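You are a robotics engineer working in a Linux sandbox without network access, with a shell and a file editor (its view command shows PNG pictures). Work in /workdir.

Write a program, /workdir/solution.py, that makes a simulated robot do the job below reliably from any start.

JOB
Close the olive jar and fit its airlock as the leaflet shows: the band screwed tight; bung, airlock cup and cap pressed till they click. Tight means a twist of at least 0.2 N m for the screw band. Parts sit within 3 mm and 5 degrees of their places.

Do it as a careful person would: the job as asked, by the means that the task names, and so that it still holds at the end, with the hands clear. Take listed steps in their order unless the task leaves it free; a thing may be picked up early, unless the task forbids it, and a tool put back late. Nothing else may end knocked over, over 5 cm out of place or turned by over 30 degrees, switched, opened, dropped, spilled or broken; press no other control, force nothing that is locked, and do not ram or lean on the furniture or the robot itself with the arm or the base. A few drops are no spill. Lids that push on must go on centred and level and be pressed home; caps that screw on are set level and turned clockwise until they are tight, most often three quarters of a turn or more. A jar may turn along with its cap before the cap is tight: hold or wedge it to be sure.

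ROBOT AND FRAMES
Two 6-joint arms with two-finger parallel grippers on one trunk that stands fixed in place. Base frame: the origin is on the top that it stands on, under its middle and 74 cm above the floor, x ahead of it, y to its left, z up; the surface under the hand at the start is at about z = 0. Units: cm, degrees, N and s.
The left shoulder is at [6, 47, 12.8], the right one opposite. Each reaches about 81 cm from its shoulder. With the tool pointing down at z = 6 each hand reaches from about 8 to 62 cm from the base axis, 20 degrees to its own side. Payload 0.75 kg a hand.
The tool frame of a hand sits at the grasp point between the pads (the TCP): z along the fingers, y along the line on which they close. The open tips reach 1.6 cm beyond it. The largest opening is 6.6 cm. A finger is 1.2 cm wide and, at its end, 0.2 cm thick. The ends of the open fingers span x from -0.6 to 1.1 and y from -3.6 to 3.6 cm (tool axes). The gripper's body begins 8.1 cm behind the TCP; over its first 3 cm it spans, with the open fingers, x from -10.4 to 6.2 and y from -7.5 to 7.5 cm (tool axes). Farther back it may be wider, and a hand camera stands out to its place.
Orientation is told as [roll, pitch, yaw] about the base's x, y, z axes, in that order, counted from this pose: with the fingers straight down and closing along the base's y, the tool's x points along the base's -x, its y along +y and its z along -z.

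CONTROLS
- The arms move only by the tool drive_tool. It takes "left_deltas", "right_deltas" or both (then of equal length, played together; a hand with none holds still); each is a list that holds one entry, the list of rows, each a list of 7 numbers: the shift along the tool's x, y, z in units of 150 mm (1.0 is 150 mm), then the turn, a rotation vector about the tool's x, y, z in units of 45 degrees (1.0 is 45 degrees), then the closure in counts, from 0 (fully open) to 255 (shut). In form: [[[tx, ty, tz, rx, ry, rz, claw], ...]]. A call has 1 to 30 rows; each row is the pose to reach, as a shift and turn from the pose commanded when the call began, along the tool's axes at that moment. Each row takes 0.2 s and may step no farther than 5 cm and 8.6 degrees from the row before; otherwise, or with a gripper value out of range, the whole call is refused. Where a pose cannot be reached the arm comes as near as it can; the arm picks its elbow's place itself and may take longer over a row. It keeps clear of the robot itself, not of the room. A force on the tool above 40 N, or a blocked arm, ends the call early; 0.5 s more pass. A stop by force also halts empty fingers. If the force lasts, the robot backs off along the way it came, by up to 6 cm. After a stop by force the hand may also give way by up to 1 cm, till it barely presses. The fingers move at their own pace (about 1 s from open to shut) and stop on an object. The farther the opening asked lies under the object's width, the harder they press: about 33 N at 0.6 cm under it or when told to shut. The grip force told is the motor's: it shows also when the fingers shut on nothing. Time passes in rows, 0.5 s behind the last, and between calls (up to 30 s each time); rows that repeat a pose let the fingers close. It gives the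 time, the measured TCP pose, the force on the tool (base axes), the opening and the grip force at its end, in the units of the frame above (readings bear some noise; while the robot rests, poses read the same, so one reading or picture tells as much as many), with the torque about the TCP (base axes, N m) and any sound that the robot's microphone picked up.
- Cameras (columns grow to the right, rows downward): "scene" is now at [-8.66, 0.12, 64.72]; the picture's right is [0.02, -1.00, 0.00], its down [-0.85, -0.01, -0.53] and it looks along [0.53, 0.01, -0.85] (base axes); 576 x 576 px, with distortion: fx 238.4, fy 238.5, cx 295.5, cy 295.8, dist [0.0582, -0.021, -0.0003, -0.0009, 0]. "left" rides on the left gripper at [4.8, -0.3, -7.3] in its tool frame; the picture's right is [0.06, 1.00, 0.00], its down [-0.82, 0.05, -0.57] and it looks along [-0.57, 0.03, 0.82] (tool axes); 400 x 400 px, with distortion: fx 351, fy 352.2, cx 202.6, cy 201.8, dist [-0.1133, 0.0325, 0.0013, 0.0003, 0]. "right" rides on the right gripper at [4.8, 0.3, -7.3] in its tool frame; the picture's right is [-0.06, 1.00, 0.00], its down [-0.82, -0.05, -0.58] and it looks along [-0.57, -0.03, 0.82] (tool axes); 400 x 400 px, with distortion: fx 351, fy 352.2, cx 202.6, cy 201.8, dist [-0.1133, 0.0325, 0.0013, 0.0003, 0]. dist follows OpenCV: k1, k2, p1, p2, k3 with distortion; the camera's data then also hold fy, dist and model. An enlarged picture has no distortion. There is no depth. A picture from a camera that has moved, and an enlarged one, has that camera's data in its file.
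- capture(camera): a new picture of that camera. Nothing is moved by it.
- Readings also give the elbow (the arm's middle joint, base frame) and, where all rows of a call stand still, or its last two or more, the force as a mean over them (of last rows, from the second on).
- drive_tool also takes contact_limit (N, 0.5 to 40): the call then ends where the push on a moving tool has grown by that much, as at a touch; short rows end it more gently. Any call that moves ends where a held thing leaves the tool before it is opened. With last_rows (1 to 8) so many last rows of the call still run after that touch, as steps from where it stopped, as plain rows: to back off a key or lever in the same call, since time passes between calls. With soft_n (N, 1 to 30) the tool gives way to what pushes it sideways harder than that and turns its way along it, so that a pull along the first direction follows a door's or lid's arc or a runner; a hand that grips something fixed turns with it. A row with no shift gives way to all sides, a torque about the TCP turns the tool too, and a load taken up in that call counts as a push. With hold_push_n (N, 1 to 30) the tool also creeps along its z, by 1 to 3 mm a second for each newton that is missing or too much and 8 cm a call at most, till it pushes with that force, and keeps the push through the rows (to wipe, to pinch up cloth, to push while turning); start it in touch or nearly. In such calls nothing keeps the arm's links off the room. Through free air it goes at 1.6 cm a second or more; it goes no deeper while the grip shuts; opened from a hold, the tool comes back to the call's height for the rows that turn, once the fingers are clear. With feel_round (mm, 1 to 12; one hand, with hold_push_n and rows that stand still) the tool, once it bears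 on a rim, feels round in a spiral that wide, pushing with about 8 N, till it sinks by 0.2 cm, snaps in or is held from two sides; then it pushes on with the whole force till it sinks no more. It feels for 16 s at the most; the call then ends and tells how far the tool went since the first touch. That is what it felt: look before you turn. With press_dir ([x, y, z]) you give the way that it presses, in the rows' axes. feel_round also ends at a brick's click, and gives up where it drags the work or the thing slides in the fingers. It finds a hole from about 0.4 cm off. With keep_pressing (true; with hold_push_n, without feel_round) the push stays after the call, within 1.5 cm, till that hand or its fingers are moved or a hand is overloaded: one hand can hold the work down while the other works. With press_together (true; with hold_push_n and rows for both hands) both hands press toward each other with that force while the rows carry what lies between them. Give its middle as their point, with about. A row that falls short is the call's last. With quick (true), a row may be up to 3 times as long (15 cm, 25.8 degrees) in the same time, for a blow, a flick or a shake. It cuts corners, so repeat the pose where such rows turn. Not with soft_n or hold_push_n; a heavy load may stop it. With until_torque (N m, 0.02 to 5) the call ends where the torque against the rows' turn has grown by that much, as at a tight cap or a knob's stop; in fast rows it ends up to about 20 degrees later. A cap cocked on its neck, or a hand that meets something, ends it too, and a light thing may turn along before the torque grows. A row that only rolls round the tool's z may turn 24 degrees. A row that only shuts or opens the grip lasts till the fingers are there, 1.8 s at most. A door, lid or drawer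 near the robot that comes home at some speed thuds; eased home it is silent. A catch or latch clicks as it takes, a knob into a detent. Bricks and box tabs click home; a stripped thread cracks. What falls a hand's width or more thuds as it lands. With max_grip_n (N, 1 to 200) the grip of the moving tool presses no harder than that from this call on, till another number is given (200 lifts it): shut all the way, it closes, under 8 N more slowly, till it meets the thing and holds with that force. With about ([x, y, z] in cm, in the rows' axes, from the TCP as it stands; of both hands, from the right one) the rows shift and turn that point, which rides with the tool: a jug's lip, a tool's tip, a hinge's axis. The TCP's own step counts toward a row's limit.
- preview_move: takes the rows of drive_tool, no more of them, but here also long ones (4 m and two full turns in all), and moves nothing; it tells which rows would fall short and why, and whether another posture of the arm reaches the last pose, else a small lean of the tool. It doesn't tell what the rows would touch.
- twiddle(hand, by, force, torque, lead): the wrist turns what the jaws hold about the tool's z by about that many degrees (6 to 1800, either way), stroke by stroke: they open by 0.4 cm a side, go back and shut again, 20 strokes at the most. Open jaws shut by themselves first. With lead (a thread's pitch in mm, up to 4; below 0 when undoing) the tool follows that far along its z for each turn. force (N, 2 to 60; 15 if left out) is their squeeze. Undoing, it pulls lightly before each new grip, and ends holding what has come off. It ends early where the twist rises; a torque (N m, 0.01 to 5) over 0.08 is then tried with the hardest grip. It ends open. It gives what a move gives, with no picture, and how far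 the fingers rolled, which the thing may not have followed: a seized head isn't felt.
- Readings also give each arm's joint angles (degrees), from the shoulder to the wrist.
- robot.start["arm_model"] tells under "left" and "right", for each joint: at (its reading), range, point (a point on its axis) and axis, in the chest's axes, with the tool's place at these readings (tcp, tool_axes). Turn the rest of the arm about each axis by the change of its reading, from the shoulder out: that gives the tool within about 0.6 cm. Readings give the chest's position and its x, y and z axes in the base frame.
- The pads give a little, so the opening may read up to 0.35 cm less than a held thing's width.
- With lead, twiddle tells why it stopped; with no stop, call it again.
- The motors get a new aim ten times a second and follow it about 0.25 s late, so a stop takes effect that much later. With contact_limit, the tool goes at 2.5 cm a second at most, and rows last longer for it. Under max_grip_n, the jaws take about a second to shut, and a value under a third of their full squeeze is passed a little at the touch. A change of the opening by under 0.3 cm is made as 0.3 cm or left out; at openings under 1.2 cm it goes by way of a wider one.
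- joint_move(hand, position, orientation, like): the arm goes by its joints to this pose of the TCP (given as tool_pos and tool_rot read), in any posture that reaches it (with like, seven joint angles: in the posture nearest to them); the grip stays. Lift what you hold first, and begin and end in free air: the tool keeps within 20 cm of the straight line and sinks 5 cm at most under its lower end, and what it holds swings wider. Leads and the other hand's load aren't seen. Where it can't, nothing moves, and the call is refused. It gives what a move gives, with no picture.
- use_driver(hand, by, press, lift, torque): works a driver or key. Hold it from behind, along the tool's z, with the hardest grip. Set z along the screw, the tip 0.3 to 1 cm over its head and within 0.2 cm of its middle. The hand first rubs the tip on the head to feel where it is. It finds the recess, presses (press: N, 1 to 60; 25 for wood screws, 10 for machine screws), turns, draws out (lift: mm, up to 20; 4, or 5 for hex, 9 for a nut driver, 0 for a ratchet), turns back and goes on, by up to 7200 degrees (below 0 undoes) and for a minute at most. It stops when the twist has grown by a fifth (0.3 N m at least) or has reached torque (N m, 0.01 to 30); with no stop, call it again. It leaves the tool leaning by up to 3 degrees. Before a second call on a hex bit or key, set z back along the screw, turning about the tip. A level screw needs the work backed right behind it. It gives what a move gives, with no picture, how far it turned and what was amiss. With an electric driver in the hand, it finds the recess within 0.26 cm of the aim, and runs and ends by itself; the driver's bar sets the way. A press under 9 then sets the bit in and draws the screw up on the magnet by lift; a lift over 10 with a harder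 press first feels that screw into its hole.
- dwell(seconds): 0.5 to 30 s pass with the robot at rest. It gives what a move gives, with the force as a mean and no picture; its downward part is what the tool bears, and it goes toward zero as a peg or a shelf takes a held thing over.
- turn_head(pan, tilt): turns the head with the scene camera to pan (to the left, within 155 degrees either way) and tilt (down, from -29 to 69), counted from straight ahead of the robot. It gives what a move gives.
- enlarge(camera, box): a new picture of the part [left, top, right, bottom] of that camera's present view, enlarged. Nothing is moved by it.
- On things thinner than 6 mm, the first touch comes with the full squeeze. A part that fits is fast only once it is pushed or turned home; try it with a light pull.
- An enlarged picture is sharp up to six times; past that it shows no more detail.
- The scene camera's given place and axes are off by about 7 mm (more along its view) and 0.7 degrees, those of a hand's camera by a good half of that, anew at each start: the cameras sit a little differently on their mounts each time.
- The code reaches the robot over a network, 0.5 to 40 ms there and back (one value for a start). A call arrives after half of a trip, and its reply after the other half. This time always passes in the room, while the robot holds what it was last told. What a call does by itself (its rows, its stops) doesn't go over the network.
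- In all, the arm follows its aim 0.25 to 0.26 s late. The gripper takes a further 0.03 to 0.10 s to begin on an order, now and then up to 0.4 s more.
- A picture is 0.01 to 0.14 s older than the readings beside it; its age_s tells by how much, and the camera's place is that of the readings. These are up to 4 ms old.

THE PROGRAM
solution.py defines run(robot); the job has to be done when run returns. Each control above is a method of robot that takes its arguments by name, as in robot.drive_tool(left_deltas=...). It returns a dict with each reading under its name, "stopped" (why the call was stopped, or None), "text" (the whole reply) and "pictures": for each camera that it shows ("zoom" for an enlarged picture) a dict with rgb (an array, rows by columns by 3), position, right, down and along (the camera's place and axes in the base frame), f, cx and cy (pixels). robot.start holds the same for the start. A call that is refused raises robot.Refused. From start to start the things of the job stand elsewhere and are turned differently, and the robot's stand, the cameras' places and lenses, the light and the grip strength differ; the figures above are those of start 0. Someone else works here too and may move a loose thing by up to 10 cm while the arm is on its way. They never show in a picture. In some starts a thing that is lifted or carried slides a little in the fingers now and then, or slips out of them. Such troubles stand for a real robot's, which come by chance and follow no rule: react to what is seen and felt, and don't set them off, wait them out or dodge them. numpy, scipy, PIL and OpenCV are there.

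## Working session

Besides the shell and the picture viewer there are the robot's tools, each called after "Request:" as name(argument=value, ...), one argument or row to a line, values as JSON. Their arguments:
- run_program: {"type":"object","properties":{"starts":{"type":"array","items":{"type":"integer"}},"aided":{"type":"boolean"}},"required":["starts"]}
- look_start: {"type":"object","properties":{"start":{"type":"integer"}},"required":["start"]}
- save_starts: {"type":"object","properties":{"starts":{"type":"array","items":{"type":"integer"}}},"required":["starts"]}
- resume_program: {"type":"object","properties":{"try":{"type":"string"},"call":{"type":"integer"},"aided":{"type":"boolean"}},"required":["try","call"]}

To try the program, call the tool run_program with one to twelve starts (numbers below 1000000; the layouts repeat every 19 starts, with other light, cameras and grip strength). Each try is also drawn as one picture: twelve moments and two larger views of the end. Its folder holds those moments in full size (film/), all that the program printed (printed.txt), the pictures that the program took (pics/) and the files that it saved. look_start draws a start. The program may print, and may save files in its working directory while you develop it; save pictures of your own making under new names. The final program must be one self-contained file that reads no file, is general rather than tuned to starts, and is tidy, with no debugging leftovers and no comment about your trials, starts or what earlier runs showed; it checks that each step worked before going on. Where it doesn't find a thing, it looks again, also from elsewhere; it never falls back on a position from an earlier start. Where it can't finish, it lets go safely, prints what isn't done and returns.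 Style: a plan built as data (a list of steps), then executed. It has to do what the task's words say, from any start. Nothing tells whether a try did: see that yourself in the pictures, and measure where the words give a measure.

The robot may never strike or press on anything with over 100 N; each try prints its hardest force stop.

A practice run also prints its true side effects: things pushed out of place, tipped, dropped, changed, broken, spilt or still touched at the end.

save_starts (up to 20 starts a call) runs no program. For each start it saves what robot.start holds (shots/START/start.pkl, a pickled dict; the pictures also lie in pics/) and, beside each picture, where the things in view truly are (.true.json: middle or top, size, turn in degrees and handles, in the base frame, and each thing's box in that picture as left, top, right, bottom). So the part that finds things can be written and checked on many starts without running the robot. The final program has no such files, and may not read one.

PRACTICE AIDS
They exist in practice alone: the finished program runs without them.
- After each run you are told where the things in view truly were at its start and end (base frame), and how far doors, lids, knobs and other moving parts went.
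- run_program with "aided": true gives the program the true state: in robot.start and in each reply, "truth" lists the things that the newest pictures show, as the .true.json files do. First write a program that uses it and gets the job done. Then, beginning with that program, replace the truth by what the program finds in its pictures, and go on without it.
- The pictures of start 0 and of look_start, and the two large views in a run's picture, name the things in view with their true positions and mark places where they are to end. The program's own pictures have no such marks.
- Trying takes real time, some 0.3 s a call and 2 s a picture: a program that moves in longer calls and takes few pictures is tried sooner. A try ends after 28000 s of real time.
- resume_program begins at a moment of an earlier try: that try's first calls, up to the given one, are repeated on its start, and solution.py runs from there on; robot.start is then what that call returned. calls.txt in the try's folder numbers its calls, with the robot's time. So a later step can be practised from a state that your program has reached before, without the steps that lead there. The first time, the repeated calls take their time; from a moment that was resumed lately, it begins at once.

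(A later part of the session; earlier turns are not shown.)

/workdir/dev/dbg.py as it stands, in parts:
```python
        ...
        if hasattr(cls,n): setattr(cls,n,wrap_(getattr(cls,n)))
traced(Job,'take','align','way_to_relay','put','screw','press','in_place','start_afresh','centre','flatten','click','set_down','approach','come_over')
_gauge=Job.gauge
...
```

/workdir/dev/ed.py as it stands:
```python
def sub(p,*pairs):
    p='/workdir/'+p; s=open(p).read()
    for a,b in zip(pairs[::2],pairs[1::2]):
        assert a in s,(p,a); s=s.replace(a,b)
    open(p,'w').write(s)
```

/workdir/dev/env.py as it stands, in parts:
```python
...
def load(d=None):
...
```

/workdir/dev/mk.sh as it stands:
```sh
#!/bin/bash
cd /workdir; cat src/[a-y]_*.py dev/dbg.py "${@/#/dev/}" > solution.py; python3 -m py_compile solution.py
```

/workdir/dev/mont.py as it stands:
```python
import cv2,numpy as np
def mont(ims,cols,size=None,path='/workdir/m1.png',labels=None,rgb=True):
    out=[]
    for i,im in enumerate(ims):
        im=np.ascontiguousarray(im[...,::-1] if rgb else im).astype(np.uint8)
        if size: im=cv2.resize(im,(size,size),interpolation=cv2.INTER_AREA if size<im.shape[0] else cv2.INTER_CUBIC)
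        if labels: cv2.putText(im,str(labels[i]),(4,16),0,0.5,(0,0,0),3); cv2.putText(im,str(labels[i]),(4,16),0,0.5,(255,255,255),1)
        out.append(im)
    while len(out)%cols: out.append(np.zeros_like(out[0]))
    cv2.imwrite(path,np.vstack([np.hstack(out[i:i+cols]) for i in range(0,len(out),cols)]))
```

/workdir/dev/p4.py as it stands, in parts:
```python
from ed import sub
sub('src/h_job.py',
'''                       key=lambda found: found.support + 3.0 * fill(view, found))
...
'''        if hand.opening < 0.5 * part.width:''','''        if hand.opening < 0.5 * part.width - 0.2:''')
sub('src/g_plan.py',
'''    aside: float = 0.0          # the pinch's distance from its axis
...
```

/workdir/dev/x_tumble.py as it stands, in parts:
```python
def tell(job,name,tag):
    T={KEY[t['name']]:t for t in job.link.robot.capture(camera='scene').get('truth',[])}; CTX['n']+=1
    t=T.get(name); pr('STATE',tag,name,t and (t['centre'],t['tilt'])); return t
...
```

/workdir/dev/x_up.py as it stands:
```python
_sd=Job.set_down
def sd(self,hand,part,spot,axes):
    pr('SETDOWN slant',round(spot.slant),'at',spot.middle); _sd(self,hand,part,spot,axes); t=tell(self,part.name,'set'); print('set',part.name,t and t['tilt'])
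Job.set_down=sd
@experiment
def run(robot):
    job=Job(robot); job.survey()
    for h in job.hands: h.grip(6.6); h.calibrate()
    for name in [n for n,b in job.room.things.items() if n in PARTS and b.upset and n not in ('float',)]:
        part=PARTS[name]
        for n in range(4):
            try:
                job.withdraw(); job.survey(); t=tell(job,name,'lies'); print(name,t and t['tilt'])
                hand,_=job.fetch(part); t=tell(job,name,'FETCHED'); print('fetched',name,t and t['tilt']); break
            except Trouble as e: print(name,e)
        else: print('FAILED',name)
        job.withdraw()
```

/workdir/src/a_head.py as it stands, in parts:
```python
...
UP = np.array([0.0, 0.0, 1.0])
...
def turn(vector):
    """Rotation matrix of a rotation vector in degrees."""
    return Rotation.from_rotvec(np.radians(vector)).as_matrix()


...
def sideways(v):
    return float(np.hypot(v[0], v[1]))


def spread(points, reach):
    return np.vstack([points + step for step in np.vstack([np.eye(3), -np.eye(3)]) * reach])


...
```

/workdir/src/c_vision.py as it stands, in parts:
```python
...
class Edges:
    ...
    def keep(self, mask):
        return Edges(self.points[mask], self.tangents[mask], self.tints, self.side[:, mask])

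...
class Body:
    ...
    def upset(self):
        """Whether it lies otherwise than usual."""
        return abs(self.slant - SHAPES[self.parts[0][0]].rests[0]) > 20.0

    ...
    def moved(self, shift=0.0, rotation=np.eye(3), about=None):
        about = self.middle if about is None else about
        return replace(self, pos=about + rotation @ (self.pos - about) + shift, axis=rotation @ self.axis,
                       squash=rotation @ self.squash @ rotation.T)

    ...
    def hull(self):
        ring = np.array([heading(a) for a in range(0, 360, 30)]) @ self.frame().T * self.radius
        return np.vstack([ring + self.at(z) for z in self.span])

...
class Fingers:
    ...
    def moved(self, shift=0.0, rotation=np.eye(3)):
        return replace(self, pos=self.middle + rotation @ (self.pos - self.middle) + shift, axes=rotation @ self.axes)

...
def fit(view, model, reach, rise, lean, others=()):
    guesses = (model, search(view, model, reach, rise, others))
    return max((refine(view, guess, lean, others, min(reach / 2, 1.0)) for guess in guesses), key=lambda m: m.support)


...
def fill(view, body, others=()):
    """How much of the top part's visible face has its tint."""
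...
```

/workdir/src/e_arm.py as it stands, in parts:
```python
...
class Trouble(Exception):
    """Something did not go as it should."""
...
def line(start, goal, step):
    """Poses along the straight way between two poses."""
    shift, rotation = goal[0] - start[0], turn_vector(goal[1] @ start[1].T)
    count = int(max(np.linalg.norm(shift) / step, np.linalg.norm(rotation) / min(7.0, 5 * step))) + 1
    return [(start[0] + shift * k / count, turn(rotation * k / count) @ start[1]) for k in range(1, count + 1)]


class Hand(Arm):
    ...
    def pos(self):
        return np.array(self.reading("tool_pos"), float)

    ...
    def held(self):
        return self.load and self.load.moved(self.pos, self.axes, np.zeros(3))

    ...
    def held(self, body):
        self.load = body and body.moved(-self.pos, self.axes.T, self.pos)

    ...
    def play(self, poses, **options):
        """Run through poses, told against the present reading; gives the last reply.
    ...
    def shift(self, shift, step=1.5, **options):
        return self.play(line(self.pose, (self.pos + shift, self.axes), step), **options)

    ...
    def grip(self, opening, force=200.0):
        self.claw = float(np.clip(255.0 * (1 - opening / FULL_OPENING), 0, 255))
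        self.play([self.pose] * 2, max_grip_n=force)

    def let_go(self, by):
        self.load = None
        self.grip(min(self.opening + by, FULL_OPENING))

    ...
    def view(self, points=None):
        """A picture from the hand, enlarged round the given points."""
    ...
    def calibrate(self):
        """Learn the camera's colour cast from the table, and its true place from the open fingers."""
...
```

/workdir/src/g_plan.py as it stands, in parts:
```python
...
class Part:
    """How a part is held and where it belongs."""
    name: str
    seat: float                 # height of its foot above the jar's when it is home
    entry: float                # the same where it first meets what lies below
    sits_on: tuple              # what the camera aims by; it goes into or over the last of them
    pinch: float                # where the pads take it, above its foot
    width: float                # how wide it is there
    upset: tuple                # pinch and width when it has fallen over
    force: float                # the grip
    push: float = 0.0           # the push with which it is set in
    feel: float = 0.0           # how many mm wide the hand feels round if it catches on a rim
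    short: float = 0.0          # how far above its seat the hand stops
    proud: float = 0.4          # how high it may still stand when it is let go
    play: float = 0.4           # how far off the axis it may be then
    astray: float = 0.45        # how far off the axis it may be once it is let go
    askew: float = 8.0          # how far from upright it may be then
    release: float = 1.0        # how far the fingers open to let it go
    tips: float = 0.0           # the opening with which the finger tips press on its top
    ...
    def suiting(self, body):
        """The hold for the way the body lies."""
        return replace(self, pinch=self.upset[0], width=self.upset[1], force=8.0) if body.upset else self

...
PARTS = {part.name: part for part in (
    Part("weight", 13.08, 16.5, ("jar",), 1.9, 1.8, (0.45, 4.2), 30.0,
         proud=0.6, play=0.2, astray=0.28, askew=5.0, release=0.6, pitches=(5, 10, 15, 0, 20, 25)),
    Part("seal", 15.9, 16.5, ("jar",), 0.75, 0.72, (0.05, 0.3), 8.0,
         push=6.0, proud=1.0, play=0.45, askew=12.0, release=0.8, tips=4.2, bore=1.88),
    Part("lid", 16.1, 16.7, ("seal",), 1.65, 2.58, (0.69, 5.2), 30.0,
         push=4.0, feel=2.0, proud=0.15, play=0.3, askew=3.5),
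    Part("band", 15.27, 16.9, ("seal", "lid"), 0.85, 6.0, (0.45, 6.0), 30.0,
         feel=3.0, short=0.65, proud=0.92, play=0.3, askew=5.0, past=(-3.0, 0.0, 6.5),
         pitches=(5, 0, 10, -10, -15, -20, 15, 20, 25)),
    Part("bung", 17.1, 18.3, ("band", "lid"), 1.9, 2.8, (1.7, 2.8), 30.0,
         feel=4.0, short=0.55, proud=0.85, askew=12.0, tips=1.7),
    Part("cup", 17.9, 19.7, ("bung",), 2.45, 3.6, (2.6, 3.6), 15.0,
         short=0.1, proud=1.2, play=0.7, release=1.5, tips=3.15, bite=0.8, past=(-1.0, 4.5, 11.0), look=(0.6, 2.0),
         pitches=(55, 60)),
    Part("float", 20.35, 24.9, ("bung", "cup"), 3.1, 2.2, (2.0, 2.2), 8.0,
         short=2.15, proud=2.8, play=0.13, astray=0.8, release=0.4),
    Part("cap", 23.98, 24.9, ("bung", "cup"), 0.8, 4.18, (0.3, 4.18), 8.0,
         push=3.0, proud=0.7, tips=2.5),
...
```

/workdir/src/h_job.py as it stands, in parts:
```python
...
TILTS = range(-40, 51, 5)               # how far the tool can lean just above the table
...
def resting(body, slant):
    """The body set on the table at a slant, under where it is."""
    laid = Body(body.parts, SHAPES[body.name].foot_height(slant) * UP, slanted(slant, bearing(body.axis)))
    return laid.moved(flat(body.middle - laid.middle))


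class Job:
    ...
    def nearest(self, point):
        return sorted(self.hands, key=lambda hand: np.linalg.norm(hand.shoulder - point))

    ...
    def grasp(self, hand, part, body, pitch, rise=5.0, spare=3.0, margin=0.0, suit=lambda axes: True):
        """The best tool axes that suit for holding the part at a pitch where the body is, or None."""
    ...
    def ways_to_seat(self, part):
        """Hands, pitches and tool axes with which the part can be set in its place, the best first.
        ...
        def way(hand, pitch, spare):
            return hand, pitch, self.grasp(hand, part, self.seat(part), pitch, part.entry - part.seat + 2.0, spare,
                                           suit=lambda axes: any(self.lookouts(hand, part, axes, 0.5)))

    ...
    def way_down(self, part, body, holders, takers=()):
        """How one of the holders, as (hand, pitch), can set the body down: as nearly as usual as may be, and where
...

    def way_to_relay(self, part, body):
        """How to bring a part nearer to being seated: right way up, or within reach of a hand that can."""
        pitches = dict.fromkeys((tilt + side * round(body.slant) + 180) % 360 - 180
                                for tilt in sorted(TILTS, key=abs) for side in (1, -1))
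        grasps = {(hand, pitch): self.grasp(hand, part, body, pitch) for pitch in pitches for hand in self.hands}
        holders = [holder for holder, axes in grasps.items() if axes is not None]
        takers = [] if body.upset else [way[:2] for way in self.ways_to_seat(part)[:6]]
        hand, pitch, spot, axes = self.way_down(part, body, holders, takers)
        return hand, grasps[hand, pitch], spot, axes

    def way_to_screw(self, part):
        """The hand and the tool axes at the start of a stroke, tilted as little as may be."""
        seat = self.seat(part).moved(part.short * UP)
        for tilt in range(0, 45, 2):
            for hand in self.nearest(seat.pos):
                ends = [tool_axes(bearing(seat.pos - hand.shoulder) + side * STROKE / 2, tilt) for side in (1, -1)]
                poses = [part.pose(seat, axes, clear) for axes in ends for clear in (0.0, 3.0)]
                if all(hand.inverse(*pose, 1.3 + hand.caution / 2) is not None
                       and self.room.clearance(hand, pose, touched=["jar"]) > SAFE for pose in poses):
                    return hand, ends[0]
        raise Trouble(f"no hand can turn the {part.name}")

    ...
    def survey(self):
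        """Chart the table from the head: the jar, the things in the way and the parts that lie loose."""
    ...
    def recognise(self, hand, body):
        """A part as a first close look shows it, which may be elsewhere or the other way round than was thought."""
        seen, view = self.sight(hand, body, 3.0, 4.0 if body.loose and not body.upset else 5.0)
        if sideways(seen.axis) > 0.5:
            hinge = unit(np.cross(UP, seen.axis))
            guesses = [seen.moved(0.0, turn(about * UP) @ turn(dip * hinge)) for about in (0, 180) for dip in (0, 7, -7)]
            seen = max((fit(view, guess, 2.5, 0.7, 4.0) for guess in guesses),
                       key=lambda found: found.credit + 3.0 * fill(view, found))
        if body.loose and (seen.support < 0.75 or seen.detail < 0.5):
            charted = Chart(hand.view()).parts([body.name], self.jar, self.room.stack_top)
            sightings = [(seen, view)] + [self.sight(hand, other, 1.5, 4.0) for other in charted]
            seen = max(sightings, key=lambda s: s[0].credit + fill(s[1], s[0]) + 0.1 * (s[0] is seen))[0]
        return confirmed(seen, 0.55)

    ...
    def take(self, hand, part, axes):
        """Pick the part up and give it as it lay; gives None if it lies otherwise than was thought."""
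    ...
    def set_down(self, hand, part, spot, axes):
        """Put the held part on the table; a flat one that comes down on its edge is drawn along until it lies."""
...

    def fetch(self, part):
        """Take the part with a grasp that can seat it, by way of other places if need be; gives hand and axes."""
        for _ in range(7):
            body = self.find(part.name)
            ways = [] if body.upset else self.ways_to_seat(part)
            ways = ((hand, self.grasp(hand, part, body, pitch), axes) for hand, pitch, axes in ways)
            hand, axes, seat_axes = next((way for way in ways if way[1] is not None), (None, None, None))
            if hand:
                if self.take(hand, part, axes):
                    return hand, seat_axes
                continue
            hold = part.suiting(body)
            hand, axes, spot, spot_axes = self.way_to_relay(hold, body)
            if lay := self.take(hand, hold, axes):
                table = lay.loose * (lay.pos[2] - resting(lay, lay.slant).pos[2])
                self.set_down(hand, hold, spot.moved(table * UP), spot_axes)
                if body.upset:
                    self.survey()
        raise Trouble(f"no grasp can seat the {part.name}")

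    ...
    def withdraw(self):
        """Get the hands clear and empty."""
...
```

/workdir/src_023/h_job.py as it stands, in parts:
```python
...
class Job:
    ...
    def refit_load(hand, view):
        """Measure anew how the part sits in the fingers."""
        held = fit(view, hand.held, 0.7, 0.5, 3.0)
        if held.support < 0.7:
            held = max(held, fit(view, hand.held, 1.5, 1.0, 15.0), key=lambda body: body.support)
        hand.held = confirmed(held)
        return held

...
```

Request:
resume_program(
  try="038_start3",
  call=67,
  aided=true,
)

```text
start 3: the program ran to its end; ended at 380 s after 76 calls; force stops 0; side effects: none; picture: runs/041_start3/film.png
truly, at the start (base frame, cm): olive jar middle [30.0, 2.2, 8.3], turned 95.0 degrees; stoneware weight middle [27.4, 18.5, 1.3], turned -40.0 degrees; rubber seal middle [18.6, 24.5, 0.4], turned 110.0 degrees; lid with a hole middle [10.9, 8.9, 1.1], turned 177.0 degrees; airlock float middle [17.8, 3.7, 1.7], turned -43.0 degrees; screw band middle [22.5, 35.8, 0.9], turned -10.0 degrees; rubber bung middle [23.0, -27.5, 1.3], turned 99.0 degrees; airlock cup middle [7.6, -15.1, 1.8], turned 94.0 degrees; airlock cap middle [23.4, -20.8, 0.6], turned -115.0 degrees; airlock holder middle [20.5, -11.0, 1.1], turned -90.0 degrees; leaflet middle [47.2, 36.7, 13.3], turned -103.0 degrees
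truly, at the end (base frame, cm): olive jar middle [30.0, 2.2, 8.3], turned 95.0 degrees; stoneware weight middle [34.9, -34.9, 1.3], turned 75.0 degrees; rubber seal middle [18.6, 24.5, 0.4], turned 110.0 degrees; lid with a hole middle [13.4, -35.9, 1.1], turned -22.0 degrees; airlock float middle [17.8, 3.7, 1.7], turned -43.0 degrees; screw band middle [22.5, 35.8, 0.9], turned -10.0 degrees; rubber bung middle [23.4, -24.0, 1.3], turned -113.0 degrees; airlock cup middle [7.6, -15.1, 1.8], turned 94.0 degrees; airlock cap middle [23.6, -20.3, 0.6], turned -116.0 degrees; airlock holder middle [20.5, -11.0, 1.1], turned -90.0 degrees; leaflet middle [47.2, 36.7, 13.3], turned -103.0 degrees
bung 90
bung no hand can bring the bung to a better place
bung 90
bung no hand can bring the bung to a better place
bung 90
bung no hand can bring the bung to a better place
bung 90
bung no hand can bring the bung to a better place
FAILED bung
weight 124
set weight 0
fetched weight 1
set weight 0
```

Request:
resume_program(
  try="040_start9",
  call=56,
  aided=true,
)

```text
start 9: the program ran to its end; ended at 356 s after 92 calls; force stops 0; side effects: none; picture: runs/042_start9/film.png
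truly, at the start (base frame, cm): olive jar middle [30.5, 10.1, 8.3], turned 67.0 degrees; stoneware weight middle [7.1, 28.3, 1.3], turned -146.0 degrees; rubber seal middle [37.9, 44.1, 0.4], turned 174.0 degrees; lid with a hole middle [36.5, 34.3, 1.1], turned -101.0 degrees; airlock float middle [41.1, 2.3, 1.7], turned 166.0 degrees; screw band middle [21.4, 31.7, 0.9], turned -154.0 degrees; rubber bung middle [37.7, 21.2, 1.3], turned -176.0 degrees; airlock cup middle [19.3, -6.1, 1.8], turned 166.0 degrees; airlock cap middle [30.0, -27.2, 0.6], turned -10.0 degrees; leaflet middle [59.9, 38.5, 13.3], turned -97.0 degrees; airlock holder middle [30.5, -6.0, 1.1], turned -90.0 degrees
truly, at the end (base frame, cm): olive jar middle [30.5, 10.1, 8.3], turned 67.0 degrees; stoneware weight middle [7.1, 28.3, 1.3], turned -146.0 degrees; rubber seal middle [37.2, 44.0, 0.4], turned 174.0 degrees; lid with a hole middle [36.5, 34.3, 1.1], turned -101.0 degrees; airlock float middle [41.1, 2.3, 1.7], turned 166.0 degrees; screw band middle [10.5, 15.6, 0.9], turned -25.0 degrees; rubber bung middle [37.7, 21.2, 1.3], turned -176.0 degrees; airlock cup middle [19.3, -6.1, 1.8], turned 166.0 degrees; airlock cap middle [30.0, -27.2, 0.6], turned -10.0 degrees; airlock holder middle [30.5, -6.0, 1.1], turned -90.0 degrees
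band 180
band the right hand has lost what it held
band 180
set band 0
set band 0
fetched band 2
set band 0
```

Request:
resume_program(
  try="039_start19",
  call=52,
  aided=true,
)

```text
start 19: the program ran to its end; ended at 123 s after 11 calls; force stops 0; side effects: none; picture: runs/043_start19/film.png
truly, at the start (base frame, cm): olive jar middle [35.8, -1.9, 8.3], turned -153.0 degrees; stoneware weight middle [14.0, -5.2, 1.3], turned -83.0 degrees; rubber seal middle [15.7, 34.1, 0.4], turned 129.0 degrees; lid with a hole middle [28.9, 13.7, 1.1], turned -144.0 degrees; airlock float middle [21.8, 1.8, 1.7], turned -37.0 degrees; screw band middle [36.6, 23.0, 0.9], turned -67.0 degrees; rubber bung middle [25.8, -24.7, 1.3], turned -91.0 degrees; airlock cup middle [19.2, -13.6, 1.8], turned -100.0 degrees; airlock cap middle [26.1, -31.2, 0.6], turned 84.0 degrees; airlock holder middle [30.5, -16.0, 1.1], turned -90.0 degrees; leaflet middle [55.2, 33.4, 13.3], turned -97.0 degrees
truly, at the end (base frame, cm): olive jar middle [35.8, -1.9, 8.3], turned -153.0 degrees; stoneware weight middle [35.7, -1.9, 14.4], turned -108.0 degrees; rubber seal middle [31.8, 30.2, 0.4], turned 75.0 degrees; lid with a hole middle [28.9, 13.7, 1.1], turned -144.0 degrees; airlock float middle [21.8, 1.8, 1.7], turned -37.0 degrees; screw band middle [36.6, 23.0, 0.9], turned -67.0 degrees; rubber bung middle [25.8, -24.7, 1.3], turned -91.0 degrees; airlock cup middle [19.2, -13.6, 1.8], turned -100.0 degrees; airlock cap middle [26.1, -31.2, 0.6], turned 84.0 degrees; leaflet middle [55.2, 33.4, 13.3], turned -97.0 degrees; airlock holder middle [30.5, -16.0, 1.1], turned -90.0 degrees
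```

```bash
cd /workdir/dev && cat > p5.py <<'EOF'
from ed import sub
s=open('/workdir/src/h_job.py').read()
old=s[s.index('    def way_to_relay'):s.index('    def way_to_screw')]
sub('src/h_job.py',old,'''    def ways_to_lift(self, body, margin):
        """For each hand and pitch with which the body can be taken as it lies: the tool axes."""
        hold = PARTS[body.name].suiting(body)
        pitches = dict.fromkeys((tilt + side * round(body.slant) + 180) % 360 - 180
                                for tilt in sorted(TILTS, key=abs) for side in (1, -1))
        grasps = {(hand, pitch): self.grasp(hand, hold, body, pitch, margin=margin)
                  for pitch in pitches for hand in self.hands}
        return {holder: axes for holder, axes in grasps.items() if axes is not None}

''',
'''    def fetch(self, part):''','''    def relay(self, wanted):
        """Bring a part nearer to being seated: right way up, or within reach of a hand that can seat it.

        If no hand can get at it, a part that lies in the way is moved, or else the fingers go in very close."""
        neighbours = [(other, 0.0) for name, other in self.room.things.items() if name in PARTS and other.loose
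                      and 0.0 < sideways(other.middle - wanted.middle) < 8.0]
        for body, margin in [(wanted, 0.0), *neighbours, (wanted, -0.6), (wanted, -1.3)]:
            if grasps := self.ways_to_lift(body, margin):
                break
        else:
            raise Trouble(f"no hand can get at the {wanted.name}")
        hold = PARTS[body.name].suiting(body)
        takers = [] if body.upset else [way[:2] for way in self.ways_to_seat(hold)[:6]]
        hand, pitch, spot, axes = self.way_down(hold, body, grasps, takers)
        if lay := self.take(hand, hold, grasps[hand, pitch]):
            table = lay.loose * (lay.pos[2] - resting(lay, lay.slant).pos[2])
            self.set_down(hand, hold, spot.moved(table * UP), axes)
            if body.upset:
                self.survey()

    def fetch(self, part):''',
s[s.index('            if hand:\n                if self.take'):s.index('        raise Trouble(f"no grasp can seat')],
'''            if not hand:
                self.relay(body)
            elif self.take(hand, part, axes):
                return hand, seat_axes
''')
sub('dev/dbg.py',"'way_to_relay'","'relay'")
sub('dev/x_up.py',"and n not in ('float',)]:","and n not in ('float','weight')] or ['seal']:")
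EOF
PYTHONPATH=. python3 p5.py; ./mk.sh x_tumble.py x_up.py
```

```text
(no output)
```

Request:
resume_program(
  try="039_start19",
  call=52,
  aided=true,
)

```text
start 19: the program ran to its end; ended at 309 s after 108 calls; force stops 0; side effects: none; picture: runs/044_start19/film.png
truly, at the start (base frame, cm): olive jar middle [35.8, -1.9, 8.3], turned -153.0 degrees; stoneware weight middle [14.0, -5.2, 1.3], turned -83.0 degrees; rubber seal middle [15.7, 34.1, 0.4], turned 129.0 degrees; lid with a hole middle [28.9, 13.7, 1.1], turned -144.0 degrees; airlock float middle [21.8, 1.8, 1.7], turned -37.0 degrees; screw band middle [36.6, 23.0, 0.9], turned -67.0 degrees; rubber bung middle [25.8, -24.7, 1.3], turned -91.0 degrees; airlock cup middle [19.2, -13.6, 1.8], turned -100.0 degrees; airlock cap middle [26.1, -31.2, 0.6], turned 84.0 degrees; airlock holder middle [30.5, -16.0, 1.1], turned -90.0 degrees; leaflet middle [55.2, 33.4, 13.3], turned -97.0 degrees
truly, at the end (base frame, cm): 
seal 180
seal the left hand has lost what it held
seal None
seal the left hand has lost what it held
seal 180
seal the seal is not where it was expected
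set seal None
seal None
seal the left hand has lost what it held
FAILED seal
```

Request:
resume_program(
  try="038_start3",
  call=67,
  aided=true,
)

```text
start 3: the program ran to its end; ended at 294 s after 71 calls; force stops 0; side effects: none; picture: runs/045_start3/film.png
truly, at the start (base frame, cm): olive jar middle [30.0, 2.2, 8.3], turned 95.0 degrees; stoneware weight middle [27.4, 18.5, 1.3], turned -40.0 degrees; rubber seal middle [18.6, 24.5, 0.4], turned 110.0 degrees; lid with a hole middle [10.9, 8.9, 1.1], turned 177.0 degrees; airlock float middle [17.8, 3.7, 1.7], turned -43.0 degrees; screw band middle [22.5, 35.8, 0.9], turned -10.0 degrees; rubber bung middle [23.0, -27.5, 1.3], turned 99.0 degrees; airlock cup middle [7.6, -15.1, 1.8], turned 94.0 degrees; airlock cap middle [23.4, -20.8, 0.6], turned -115.0 degrees; airlock holder middle [20.5, -11.0, 1.1], turned -90.0 degrees; leaflet middle [47.2, 36.7, 13.3], turned -103.0 degrees
truly, at the end (base frame, cm): olive jar middle [30.0, 2.2, 8.3], turned 95.0 degrees; stoneware weight middle [8.8, -23.8, 1.5], turned 11.0 degrees; rubber seal middle [18.6, 24.5, 0.4], turned 110.0 degrees; lid with a hole middle [13.4, -35.9, 1.1], turned -22.0 degrees; airlock float middle [17.8, 3.7, 1.7], turned -43.0 degrees; screw band middle [22.5, 35.8, 0.9], turned -10.0 degrees; rubber bung middle [29.3, -35.2, 1.3], turned 55.0 degrees; airlock cup middle [7.6, -15.1, 1.8], turned 94.0 degrees; airlock cap middle [39.9, -20.4, 0.6], turned -166.0 degrees; airlock holder middle [20.5, -11.0, 1.1], turned -90.0 degrees; leaflet middle [47.2, 36.7, 13.3], turned -103.0 degrees
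bung 90
set cap 0
set bung 0
fetched bung 2
set bung 0
```

Request:
resume_program(
  try="040_start2",
  call=32,
  aided=true,
)

```text
start 2: the program ran to its end; ended at 214 s after 61 calls; force stops 0; side effects: none; picture: runs/046_start2/film.png
truly, at the start (base frame, cm): olive jar middle [28.8, -4.4, 8.3], turned -92.0 degrees; stoneware weight middle [10.5, 6.9, 1.3], turned 84.0 degrees; rubber seal middle [19.1, 23.4, 0.4], turned -59.0 degrees; lid with a hole middle [43.6, 2.6, 1.1], turned 43.0 degrees; airlock float middle [29.1, -16.4, 1.7], turned -14.0 degrees; screw band middle [32.6, 16.7, 0.9], turned 0.0 degrees; rubber bung middle [46.8, -14.0, 1.3], turned 47.0 degrees; airlock cup middle [21.3, 5.3, 1.8], turned -85.0 degrees; airlock cap middle [17.5, -9.9, 0.6], turned 17.0 degrees; airlock holder middle [35.5, -21.0, 1.1], turned -90.0 degrees; leaflet middle [61.9, 25.5, 13.3], turned -89.0 degrees
truly, at the end (base frame, cm): olive jar middle [28.8, -4.4, 8.3], turned -92.0 degrees; stoneware weight middle [10.5, 6.9, 1.3], turned 84.0 degrees; rubber seal middle [19.1, 23.4, 0.4], turned -59.0 degrees; lid with a hole middle [15.2, -25.8, 1.1], turned 100.0 degrees; airlock float middle [29.1, -16.4, 1.7], turned -14.0 degrees; screw band middle [32.6, 16.7, 0.9], turned 0.0 degrees; rubber bung middle [46.8, -14.0, 1.3], turned 47.0 degrees; airlock cup middle [21.3, 5.3, 1.8], turned -85.0 degrees; airlock cap middle [17.5, -9.9, 0.6], turned 17.0 degrees; airlock holder middle [35.5, -21.0, 1.1], turned -90.0 degrees; leaflet middle [61.9, 25.5, 13.3], turned -89.0 degrees
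lid 133
lid the right hand has lost what it held
lid 0
fetched lid 2
set lid 0
```

```bash
cd /workdir/runs && cut -c1-170 044_start19/log.txt | grep -v SURVEY | head -90; echo; cut -c1-170 046_start2/log.txt | grep -v SURVEY | head -24
```

```text
[1 107]    TRUE weight [-0.1  0.  14.4] tilt 0; JAR [35.8, -1.9, 8.3, -153.0, 0]
[6 121]   fit#3 fingers moved [-0.34 -0.09 -0.76] turn  at [28.14 42.85 31.  ] sup 0.99  
[8 122]   fit#4 fingers moved [-0.5  -0.04  0.1 ] turn  at [ 27.58 -43.08  31.84] sup 1.00  
[13 122] STATE lies seal ([31.8, 30.2, 0.4], 180)
[13 122] take left seal
[15 139]   fit#8 seal moved [ 1.21  0.23 -0.54] turn [ 2.42 -1.15  0.  ] at [32.24 30.24 -0.54] sup 0.65 fill 0.87 
[17 139]   fit#10 seal moved [-0.06  0.04  0.1 ] turn [ 2.59 -0.76 -0.  ] at [32.22 30.21  0.9 ] sup 0.99 fill 0.98 
[17 139] relay
[17 139] take left seal
[19 150]   fit#11 seal moved [-1.34  1.03 -0.96] turn [3.98 1.62 0.  ] at [30.9  31.23 -0.16] sup 0.99 fill 0.90 
[21 152]   fit#12 seal moved [-0.06 -0.49  0.03] turn [-0.69  0.    0.02] at [30.84 30.74 -0.14] sup 0.98 fill 0.91 
[23 155]   fit#13 seal moved [0.04 0.02 0.01] turn [ 0.09 -0.19 -0.01] at [30.88 30.76 -0.13] sup 0.98 fill 0.91 
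[25 157]   fit#14 seal moved [-0.03 -0.01 -0.03] turn [-0.02  0.04  0.  ] at [30.85 30.75 -0.15] sup 0.99 fill 0.92 
[27 159]   fit#15 seal moved [-0.01  0.    0.02] turn [-0.08 -0.03  0.  ] at [30.84 30.76 -0.13] sup 0.99 fill 0.91 
[31 164]   fit#16 seal moved [-0.27  0.48 -0.59] turn [ 0.77  0.16 -0.02] at [30.08 31.26  3.28] sup 0.80 fill 0.75 
[31 164]   fit#17 seal moved [-0.27  0.47 -0.6 ] turn [ 0.84  0.07 -0.03] at [30.08 31.25  3.27] sup 0.81 fill 0.74 
[31 164]   fit#18 seal moved [-0.33  0.79 -0.8 ] turn [ -9.68 -11.84   3.11] at [29.93 31.64  3.04] sup 0.83 fill 0.76 
[31 164]   fit#19 seal moved [-0.36 -0.34 -0.79] turn [16.33  3.4   2.  ] at [30.02 30.33  3.06] sup 0.51 fill 0.76 
[31 164]   fit#20 seal moved [-0.23  0.92 -0.68] turn [  1.94 -12.07   3.86] at [30.03 31.69  3.16] sup 0.61 fill 0.74 
[31 164]   fit#21 seal moved [-0.55 -0.46 -0.96] turn [5.77 2.56 2.37] at [29.81 30.26  2.94] sup 0.51 fill 0.77 
[31 164]   fit#22 seal moved [ 0.02  0.74 -1.8 ] turn [  4.33 -15.86   8.59] at [30.23 31.5   2.03] sup 0.53 fill 0.65 
[31 164]   fit#23 seal moved [-0.75 -0.7  -1.4 ] turn [-3.89  2.52  0.74] at [29.59 30.07  2.55] sup 0.55 fill 0.80 
[31 164] SETDOWN slant 95 at [15.   25.    1.53]
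[31 164] set_down left seal
[33 174] STOP stopped in row 4 (left hand): the held thing left the tool; the commanded pose is now the measured one
[33 174] TROUBLE the left hand has lost what it held
[42 180] STATE lies seal None
[42 180] take left seal
[44 197]   fit#27 seal moved [ 0.99  0.52 -0.83] turn [ 2.85 -1.55  0.  ] at [18.09 27.   -0.83] sup 0.70 fill 0.86 
[46 197]   fit#29 seal moved [ 0.06 -0.15 -0.2 ] turn [ 3.14 -1.49 -0.  ] at [18.05 26.93  0.6 ] sup 0.97 fill 0.97 
[46 197] relay
[46 197] take left seal
[48 206]   fit#30 seal moved [ 0.93 -0.97  0.19] turn [ 1.61 -5.3  -0.  ] at [18.95 25.97  0.99] sup 0.98 fill 0.94 
[50 208]   fit#31 seal moved [-0.42 -0.01 -0.36] turn [0.08 0.46 0.02] at [18.54 25.97  0.63] sup 1.00 fill 0.91 
[52 210]   fit#32 seal moved [-0.03 -0.02  0.01] turn [-0.03 -0.03 -0.  ] at [18.51 25.95  0.64] sup 0.99 fill 0.92 
[55 215] STOP stopped in row 4 (left hand): the held thing left the tool; the commanded pose is now the measured one
[55 215] TROUBLE the left hand has lost what it held
[64 222] STATE lies seal ([17.2, 27.0, 0.4], 180)
[64 222] take left seal
[66 240]   fit#36 seal moved [ 0.78  0.31 -0.78] turn [ 2.51 -1.47  0.  ] at [17.66 27.12 -0.78] sup 0.64 fill 0.84 
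[69 243]   fit#38 seal moved [-0.22 -0.13  0.01] turn [-0.04  0.25  0.  ] at [17.27 26.7  -0.7 ] sup 0.70 fill 0.83 
[71 245]   fit#39 seal moved [ 0.04 -0.03  0.01] turn [ 0.06  0.03 -0.  ] at [17.32 26.68 -0.7 ] sup 0.69 fill 0.83 
[75 253]   fit#40 seal moved [-0.45 -1.07 -0.09] turn [-0.87  0.83  0.04] at [16.46 25.95  3.14] sup 0.14 fill 0.20 
[75 253]   fit#41 seal moved [ 1.14  1.17 -1.7 ] turn [ 0.57 -3.51 -0.1 ] at [18.08 28.19  1.53] sup 0.41 fill 0.49 
[75 253]   fit#42 seal moved [ 0.79  1.29 -1.2 ] turn [-10.34   1.88   1.22] at [17.63 28.49  2.04] sup 0.28 fill 0.41 
[75 253]   fit#43 seal moved [ 0.94  0.98 -1.64] turn [-0.4   5.32 -1.06] at [17.87 27.76  1.61] sup 0.37 fill 0.43 
[75 253]   fit#44 seal moved [ 0.91  1.48 -0.46] turn [ 0.33 -0.89 -0.5 ] at [17.73 28.98  2.89] sup 0.27 fill 0.50 
[75 253]   fit#45 seal moved [ 0.75  0.85 -1.84] turn [ 9.12  6.99 -2.29] at [17.73 27.46  1.47] sup 0.38 fill 0.48 
[75 253]   fit#46 seal moved [ 1.64  0.79 -0.25] turn [ 1.75 -4.25 -4.05] at [18.44 28.52  3.24] sup 0.20 fill 0.33 
[75 253]   fit#47 seal moved [ 0.52  1.08 -1.34] turn [-2.73  4.68 -4.06] at [17.56 27.39  2.15] sup 0.40 fill 0.49 
[75 253] TROUBLE the seal is not where it was expected
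[77 257] SETDOWN slant 0 at [15.  25.   0.4]
[77 257] set_down left seal
[80 263] STOP stopped in row 8 (left hand): the force on the tool changed by as much as was asked; the commanded pose now lies on the row's line, as far along as the tool
[83 266] STATE set seal None
[89 270] STATE lies seal None
[89 270] take left seal
[91 287]   fit#51 seal moved [ 0.74 -0.07 -0.62] turn [-0.67 -0.73  0.  ] at [17.35 26.64 -0.62] sup 0.68 fill 0.85 
[93 287]   fit#53 seal moved [ 0.02 -0.03 -0.05] turn [ 0.45 -1.37 -0.  ] at [17.32 26.65  0.75] sup 0.99 fill 0.97 
[93 287] relay
[93 287] take left seal
[95 297]   fit#54 seal moved [ 1.07 -0.39 -0.1 ] turn [-0.18 -3.89 -0.  ] at [18.38 26.26  0.7 ] sup 0.98 fill 0.93 
[97 299]   fit#55 seal moved [-0.27  0.15 -0.19] turn [-0.06  0.31 -0.01] at [18.11 26.41  0.52] sup 1.00 fill 0.87 
[99 301]   fit#56 seal moved [-0.03 -0.02  0.02] turn [ 0.02 -0.03  0.  ] at [18.09 26.39  0.54] sup 1.00 fill 0.88 
[102 306] STOP stopped in row 4 (left hand): the held thing left the tool; the commanded pose is now the measured one
[102 306] TROUBLE the left hand has lost what it held

[1 90]    TRUE JAR [28.8, -4.4, 8.3, -92.0, 0]
[6 108]   fit#3 fingers moved [-0.21  0.35  0.57] turn  at [27.87 44.32 32.4 ] sup 0.98  
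[8 110]   fit#4 fingers moved [ 0.09  0.38 -0.84] turn  at [ 27.94 -42.99  31.06] sup 0.96  
[13 110] STATE lies lid ([28.7, -25.3, 1.7], 133)
[13 110] relay
[13 110] take right lid
[15 132]   fit#8 lid moved [ 0.18  1.02 -0.21] turn [ 2.33 -1.46 -2.38] at [ 28.66 -25.83   2.21] sup 0.94 fill 0.74 
[15 132]   fit#9 lid moved [ 0. -0. -0.] turn [ 0.02  0.   -0.  ] at [ 28.66 -25.83   2.21] sup 0.94 fill 0.74 
[15 132]   fit#10 lid moved [-0.  0.  0.] turn [ 6.65  2.07 -0.  ] at [ 28.66 -25.83   2.21] sup 0.94 fill 0.74 
[15 132]   fit#11 lid moved [ 0. -0. -0.] turn [-6.63 -2.07 -0.  ] at [ 28.66 -25.83   2.2 ] sup 0.93 fill 0.74 
[15 132]   fit#12 lid moved [-0.55  1.63 -0.09] turn [3.16 0.45 0.58] at [ 27.61 -22.66   2.16] sup 0.16 fill 0.24 
[15 132]   fit#13 lid moved [-0.65  1.89  0.08] turn [4.68 0.87 0.51] at [ 27.56 -22.52   2.44] sup 0.15 fill 0.24 
[15 132]   fit#14 lid moved [1.14 0.68 0.1 ] turn [0.99 0.14 0.24] at [ 29.28 -23.5    2.21] sup 0.12 fill 0.26 
[17 136]   fit#15 lid moved [0.01 0.03 0.07] turn [ 0.11 -0.   -0.04] at [ 28.67 -25.8    2.28] sup 0.93 fill 0.85 
[19 138]   fit#16 lid moved [ 0.03  0.01 -0.  ] turn [-0.27 -0.    0.09] at [ 28.7  -25.78   2.28] sup 0.91 fill 0.84 
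[23 143]   fit#17 lid moved [-0.02 -0.29  0.04] turn [-1.45  3.51  4.07] at [ 28.53 -26.51   6.04] sup 0.82 fill 0.59 
[23 143] SETDOWN slant 60 at [ 15.   -25.     2.31]
[23 143] set_down right lid
[29 161] STOP stopped in row 4 (right hand): the held thing left the tool; the commanded pose is now the measured one
[29 161] TROUBLE the right hand has lost what it held
[39 171] STATE lies lid ([13.1, -26.5, 1.1], 0)
[39 171] take right lid
[41 193]   fit#21 lid moved [ 0.13  1.6  -0.01] turn [ 2.16  0.34 -0.  ] at [ 12.74 -25.68  -0.01] sup 0.95 fill 0.99 
[43 195]   fit#22 lid moved [-0.01  0.13  0.06] turn [-0.02  0.19  0.  ] at [ 12.77 -25.89   0.03] sup 0.94 fill 0.99 
```

```bash
cd /workdir/dev && cat > p6.py <<'EOF'
from ed import sub
sub('src/h_job.py',
'''                       key=lambda found: found.credit + 3.0 * fill(view, found))
''','''                       key=lambda found: found.credit + 3.0 * fill(view, found))
        elif body.loose and seen.detail < 0.5:
            flipped = fit(view, seen.moved(0.0, turn((180.0, 0.0, 0.0))), 1.5, 1.0, 4.0)
            seen = flipped if flipped.credit > seen.credit + 0.1 else seen
''')
EOF
PYTHONPATH=. python3 p6.py; cat > x_sealgrip.py <<'EOF'
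@experiment
def run(robot):
    job=Job(robot); job.survey()
    for h in job.hands: h.grip(6.6); h.calibrate()
    base=PARTS['seal']
    opts=[('wall',.2,.3,8.,45),('wall',.2,.3,30.,45),('wall',.45,.72,8.,45),('across',.45,5.2,8.,45),('across',.2,4.36,8.,45),('wall',.15,.3,8.,20),('wall',.05,.3,30.,45),('across',.45,5.2,3.,45),('wall',.3,.72,30.,45)]
    for kind,pinch,width,force,tilt in opts:
        tag=f'{kind} {pinch} {width} {force} {tilt}'
        try:
            job.withdraw(); job.survey(); t=tell(job,'seal','lies')
            if t and t['tilt']<90: print('now upright'); break
            body=job.room.things['seal']; body=job.room.things['seal']=resting(body,180)
            hold=replace(base,pinch=pinch,width=width,force=force,bore=1.88*(kind=='wall'))
            hand=job.nearest(body.pos)[0]
            pitch=180-tilt; axes=job.grasp(hand,hold,body,pitch)
            if axes is None: pitch=-pitch; axes=job.grasp(hand,hold,body,pitch)
            lay=job.take(hand,hold,axes)
            if not lay: print(tag,'other'); continue
            w=hand.opening; p0=hand.pose
            keep('held',hand.view(spread(hand.held.hull(),.9)))
            hinge=hand.axes[:,1]; s=1 if (turn(30*hinge)@hand.axes)[2,2]<hand.axes[2,2] else -1
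            p1=(hand.pos+6*UP,turn(60*s*hinge)@hand.axes)
            hand.play(line(p0,p1,3.)); hand.play(line(hand.pose,p0,3.))
            b=hand.refit_load(hand.view(spread(hand.held.hull(),.9)))
            print(tag,'HELD',w,hand.opening,round(b.slant))
            hand.shift(-3.8*UP); hand.let_go(1.5); hand.shift(5*UP)
        except Trouble as e: print(tag,e)
EOF
./mk.sh x_tumble.py x_sealgrip.py
```

```text
(no output)
```

Request:
resume_program(
  try="039_start19",
  call=52,
  aided=true,
)

```text
start 19: the program ran to its end; ended at 233 s after 70 calls; force stops 0; side effects: none; picture: runs/047_start19/film.png
truly, at the start (base frame, cm): olive jar middle [35.8, -1.9, 8.3], turned -153.0 degrees; stoneware weight middle [14.0, -5.2, 1.3], turned -83.0 degrees; rubber seal middle [15.7, 34.1, 0.4], turned 129.0 degrees; lid with a hole middle [28.9, 13.7, 1.1], turned -144.0 degrees; airlock float middle [21.8, 1.8, 1.7], turned -37.0 degrees; screw band middle [36.6, 23.0, 0.9], turned -67.0 degrees; rubber bung middle [25.8, -24.7, 1.3], turned -91.0 degrees; airlock cup middle [19.2, -13.6, 1.8], turned -100.0 degrees; airlock cap middle [26.1, -31.2, 0.6], turned 84.0 degrees; airlock holder middle [30.5, -16.0, 1.1], turned -90.0 degrees; leaflet middle [55.2, 33.4, 13.3], turned -97.0 degrees
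truly, at the end (base frame, cm): olive jar middle [35.8, -1.9, 8.3], turned -153.0 degrees; stoneware weight middle [35.7, -1.9, 14.4], turned -108.0 degrees; rubber seal middle [31.5, 30.6, 0.4], turned 65.0 degrees; lid with a hole middle [28.9, 13.7, 1.1], turned -144.0 degrees; airlock float middle [21.8, 1.8, 1.7], turned -37.0 degrees; screw band middle [36.6, 23.0, 0.9], turned -67.0 degrees; rubber bung middle [25.8, -24.7, 1.3], turned -91.0 degrees; airlock cup middle [19.2, -13.6, 1.8], turned -100.0 degrees; airlock cap middle [26.1, -31.2, 0.6], turned 84.0 degrees; leaflet middle [55.2, 33.4, 13.3], turned -97.0 degrees; airlock holder middle [30.5, -16.0, 1.1], turned -90.0 degrees
wall 0.2 0.3 8.0 45 HELD 0.29 0.29 174
wall 0.2 0.3 30.0 45 HELD 0.11 0.11 177
0.7, 0.4)]
             ~~~~~~~~~~~~~^^^^^^^^^^^^^^^^^^^^^^^^^^^^^^^^^^^^^^^^^^^^^^^^^^^^^^^^^^^^^^^^
  File "solution.py", line 797, in reaching
    tilted = turn(-tilt * self.plane(point)[:, 1]) @ axes
             ~~~~~~~~~~~~~~~~~~~~~~~~~~~~~~~~~~~~~~^~~~~~
ValueError: matmul: Input operand 1 does not have enough dimensions (has 0, gufunc core with signature (n?,k),(k,m?)->(n?,m?) requires 1)
```

```bash
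cd /workdir/dev && python3 - <<'EOF'
s=open('x_sealgrip.py').read()
a=s.index('    opts=['); b=s.index('    for kind')
s=s[:a]+"    opts=[('wall',.2,.3,8.,140),('wall',.2,.3,8.,-130),('wall',.2,.3,15.,-130),('wall',.3,.3,8.,-130),('wall',.3,.3,8.,140),('wall',.2,.3,8.,130),('wall',.2,.3,8.,-140),('across',.45,5.2,8.,140),('across',.45,5.2,8.,-130),('across',.25,4.36,8.,-130)]\n"+s[b:]
s=s.replace("""pitch=180-tilt; axes=job.grasp(hand,hold,body,pitch)
            if axes is None: pitch=-pitch; axes=job.grasp(hand,hold,body,pitch)""","""axes=job.grasp(hand,hold,body,tilt)
            if axes is None: print(tag,'no grasp'); continue
            tag+=f' x_z {axes[2,0]:.2f}'""")
open('x_sealgrip.py','w').write(s)
EOF
./mk.sh x_tumble.py x_sealgrip.py; python3 - <<'EOF'
import os; os.chdir('/workdir/dev')
exec(open('env.py').read())
for d,ks in (('044_start19',(12,31,55)),('039_start19',(26,41,55,70)),('047_start19',(9,10))):
    S=load('/workdir/runs/'+d)
    for k in ks:
        v=S[k]['view']; print(d,k,S[k]['tag'],v.axes[:,2],v.eye)
EOF
```

```text
044_start19 12 seal [-0.03  0.01 -1.  ] [30.14 33.56 11.09]
044_start19 31 seal [ 0.03 -0.02 -1.  ] [20.45 23.91 12.16]
044_start19 55 seal [ 0.04 -0.   -1.  ] [20.34 24.71 11.88]
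039_start19 26 seal [-0.02  0.01 -1.  ] [33.48 34.37 16.78]
039_start19 41 seal [-0.03  0.01 -1.  ] [33.34 34.27 16.73]
039_start19 55 seal [-0.02  0.02 -1.  ] [34.23 33.97 16.8 ]
039_start19 70 seal [-0.02  0.02 -1.  ] [33.98 34.33 16.64]
047_start19 9 seal [ 0.15  0.97 -0.17] [29.45 20.66  6.34]
047_start19 10 seal [ 0.15  0.97 -0.17] [29.16 20.7   6.12]
```

Request:
resume_program(
  try="039_start19",
  call=52,
  aided=true,
)

```text
start 19: the program ran to its end; ended at 295 s after 82 calls; force stops 0; side effects: none; picture: runs/048_start19/film.png
truly, at the start (base frame, cm): olive jar middle [35.8, -1.9, 8.3], turned -153.0 degrees; stoneware weight middle [14.0, -5.2, 1.3], turned -83.0 degrees; rubber seal middle [15.7, 34.1, 0.4], turned 129.0 degrees; lid with a hole middle [28.9, 13.7, 1.1], turned -144.0 degrees; airlock float middle [21.8, 1.8, 1.7], turned -37.0 degrees; screw band middle [36.6, 23.0, 0.9], turned -67.0 degrees; rubber bung middle [25.8, -24.7, 1.3], turned -91.0 degrees; airlock cup middle [19.2, -13.6, 1.8], turned -100.0 degrees; airlock cap middle [26.1, -31.2, 0.6], turned 84.0 degrees; airlock holder middle [30.5, -16.0, 1.1], turned -90.0 degrees; leaflet middle [55.2, 33.4, 13.3], turned -97.0 degrees
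truly, at the end (base frame, cm): 
wall 0.2 0.3 8.0 140 no grasp
wall 0.2 0.3 8.0 -130 no grasp
wall 0.2 0.3 15.0 -130 no grasp
wall 0.3 0.3 8.0 -130 no grasp
wall 0.3 0.3 8.0 140 no grasp
wall 0.2 0.3 8.0 130 no grasp
wall 0.2 0.3 8.0 -140 x_z -0.64 HELD 0.32 0.32 171
across 0.45 5.2 8.0 140 no grasp
across 0.45 5.2 8.0 -130 no grasp
across 0.25 4.36 8.0 -130 no grasp
```

```bash
cd /workdir/dev && python3 - <<'EOF'
s=open('x_sealgrip.py').read()
a=s.index('    opts=['); b=s.index('    for kind')
s=s[:a]+"    opts=[('wall',.2,.3,8.,145),('wall',.2,.3,15.,145),('wall',.3,.3,8.,145),('wall',.3,.3,15.,145),('wall',.2,.3,8.,145),('wall',.1,.3,15.,145),('wall',.4,.3,15.,145),('across',.45,5.2,8.,145),('across',.25,4.36,8.,145)]\n"+s[b:]
open('x_sealgrip.py','w').write(s)
EOF
./mk.sh x_tumble.py x_sealgrip.py
```

```text
(no output)
```

Request:
resume_program(
  try="039_start19",
  call=52,
  aided=true,
)

```text
start 19: the program ran to its end; ended at 551 s after 213 calls; force stops 1, the hardest at 44 N; side effects: none; picture: runs/049_start19/film.png
truly, at the start (base frame, cm): olive jar middle [35.8, -1.9, 8.3], turned -153.0 degrees; stoneware weight middle [14.0, -5.2, 1.3], turned -83.0 degrees; rubber seal middle [15.7, 34.1, 0.4], turned 129.0 degrees; lid with a hole middle [28.9, 13.7, 1.1], turned -144.0 degrees; airlock float middle [21.8, 1.8, 1.7], turned -37.0 degrees; screw band middle [36.6, 23.0, 0.9], turned -67.0 degrees; rubber bung middle [25.8, -24.7, 1.3], turned -91.0 degrees; airlock cup middle [19.2, -13.6, 1.8], turned -100.0 degrees; airlock cap middle [26.1, -31.2, 0.6], turned 84.0 degrees; airlock holder middle [30.5, -16.0, 1.1], turned -90.0 degrees; leaflet middle [55.2, 33.4, 13.3], turned -97.0 degrees
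truly, at the end (base frame, cm): olive jar middle [35.8, -1.9, 8.3], turned -153.0 degrees; stoneware weight middle [35.7, -1.9, 14.4], turned -108.0 degrees; rubber seal middle [28.3, 33.5, 0.4], turned 72.0 degrees; lid with a hole middle [28.9, 13.7, 1.1], turned -144.0 degrees; airlock float middle [21.8, 1.8, 1.7], turned -37.0 degrees; screw band middle [36.6, 23.0, 0.9], turned -67.0 degrees; rubber bung middle [25.8, -24.7, 1.3], turned -91.0 degrees; airlock cup middle [19.2, -13.6, 1.8], turned -100.0 degrees; airlock cap middle [26.1, -31.2, 0.6], turned 84.0 degrees; leaflet middle [55.2, 33.4, 13.3], turned -97.0 degrees; airlock holder middle [30.5, -16.0, 1.1], turned -90.0 degrees
wall 0.2 0.3 8.0 145 x_z 0.57 the seal is not in the left hand
wall 0.2 0.3 15.0 145 x_z 0.57 HELD 0.32 0.32 173
wall 0.3 0.3 8.0 145 x_z 0.57 the seal is not in the left hand
wall 0.3 0.3 15.0 145 x_z 0.57 HELD 0.36 0.14 168
wall 0.2 0.3 8.0 145 x_z 0.57 the seal is not in the left hand
wall 0.1 0.3 15.0 145 x_z 0.57 the left hand has lost what it held
wall 0.4 0.3 15.0 145 x_z 0.57 the left arm stopped in row 1 (left hand): the force on the tool passed its limit at 44 N (the readings are from after the stop); the commanded pose is now the measured one
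across 0.45 5.2 8.0 145 x_z 0.57 the seal is not in the left hand
across 0.25 4.36 8.0 145 x_z 0.57 the seal is not where it was expected
```

```bash
cd /workdir/dev && cat > p7.py <<'EOF'
from ed import sub
sub('src/g_plan.py',
'''    pinch: float                # where the pads take it, above its foot
    width: float                # how wide it is there
    upset: tuple                # pinch and width when it has fallen over
    force: float                # the grip
''','''    pinch: float                # where the pads take it, above its foot
    width: float                # how wide it is there
    force: float                # the grip
    upset: tuple                # pinch, width and grip when it has fallen over
''',
'''        return replace(self, pinch=self.upset[0], width=self.upset[1], force=8.0) if body.upset else self''',
'''        return replace(self, **dict(zip(("pinch", "width", "force"), self.upset))) if body.upset else self''',
'1.8, (0.45, 4.2), 30.0,','1.8, 30.0, (0.45, 4.2, 8.0),',
'0.72, (0.05, 0.3), 8.0,','0.72, 8.0, (0.22, 0.3, 15.0),',
'2.58, (0.69, 5.2), 30.0,','2.58, 30.0, (0.69, 5.2, 8.0),',
'6.0, (0.45, 6.0), 30.0,','6.0, 30.0, (0.45, 6.0, 15.0),',
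'2.8, (1.7, 2.8), 30.0,','2.8, 30.0, (1.7, 2.8, 8.0),',
'3.6, (2.6, 3.6), 15.0,','3.6, 15.0, (2.6, 3.6, 8.0),',
'2.2, (2.0, 2.2), 8.0,','2.2, 8.0, (2.0, 2.2, 8.0),',
'4.18, (0.3, 4.18), 8.0,','4.18, 8.0, (0.3, 4.18, 8.0),')
EOF
PYTHONPATH=. python3 p7.py; ./mk.sh x_tumble.py x_up.py
```

```text
(no output)
```

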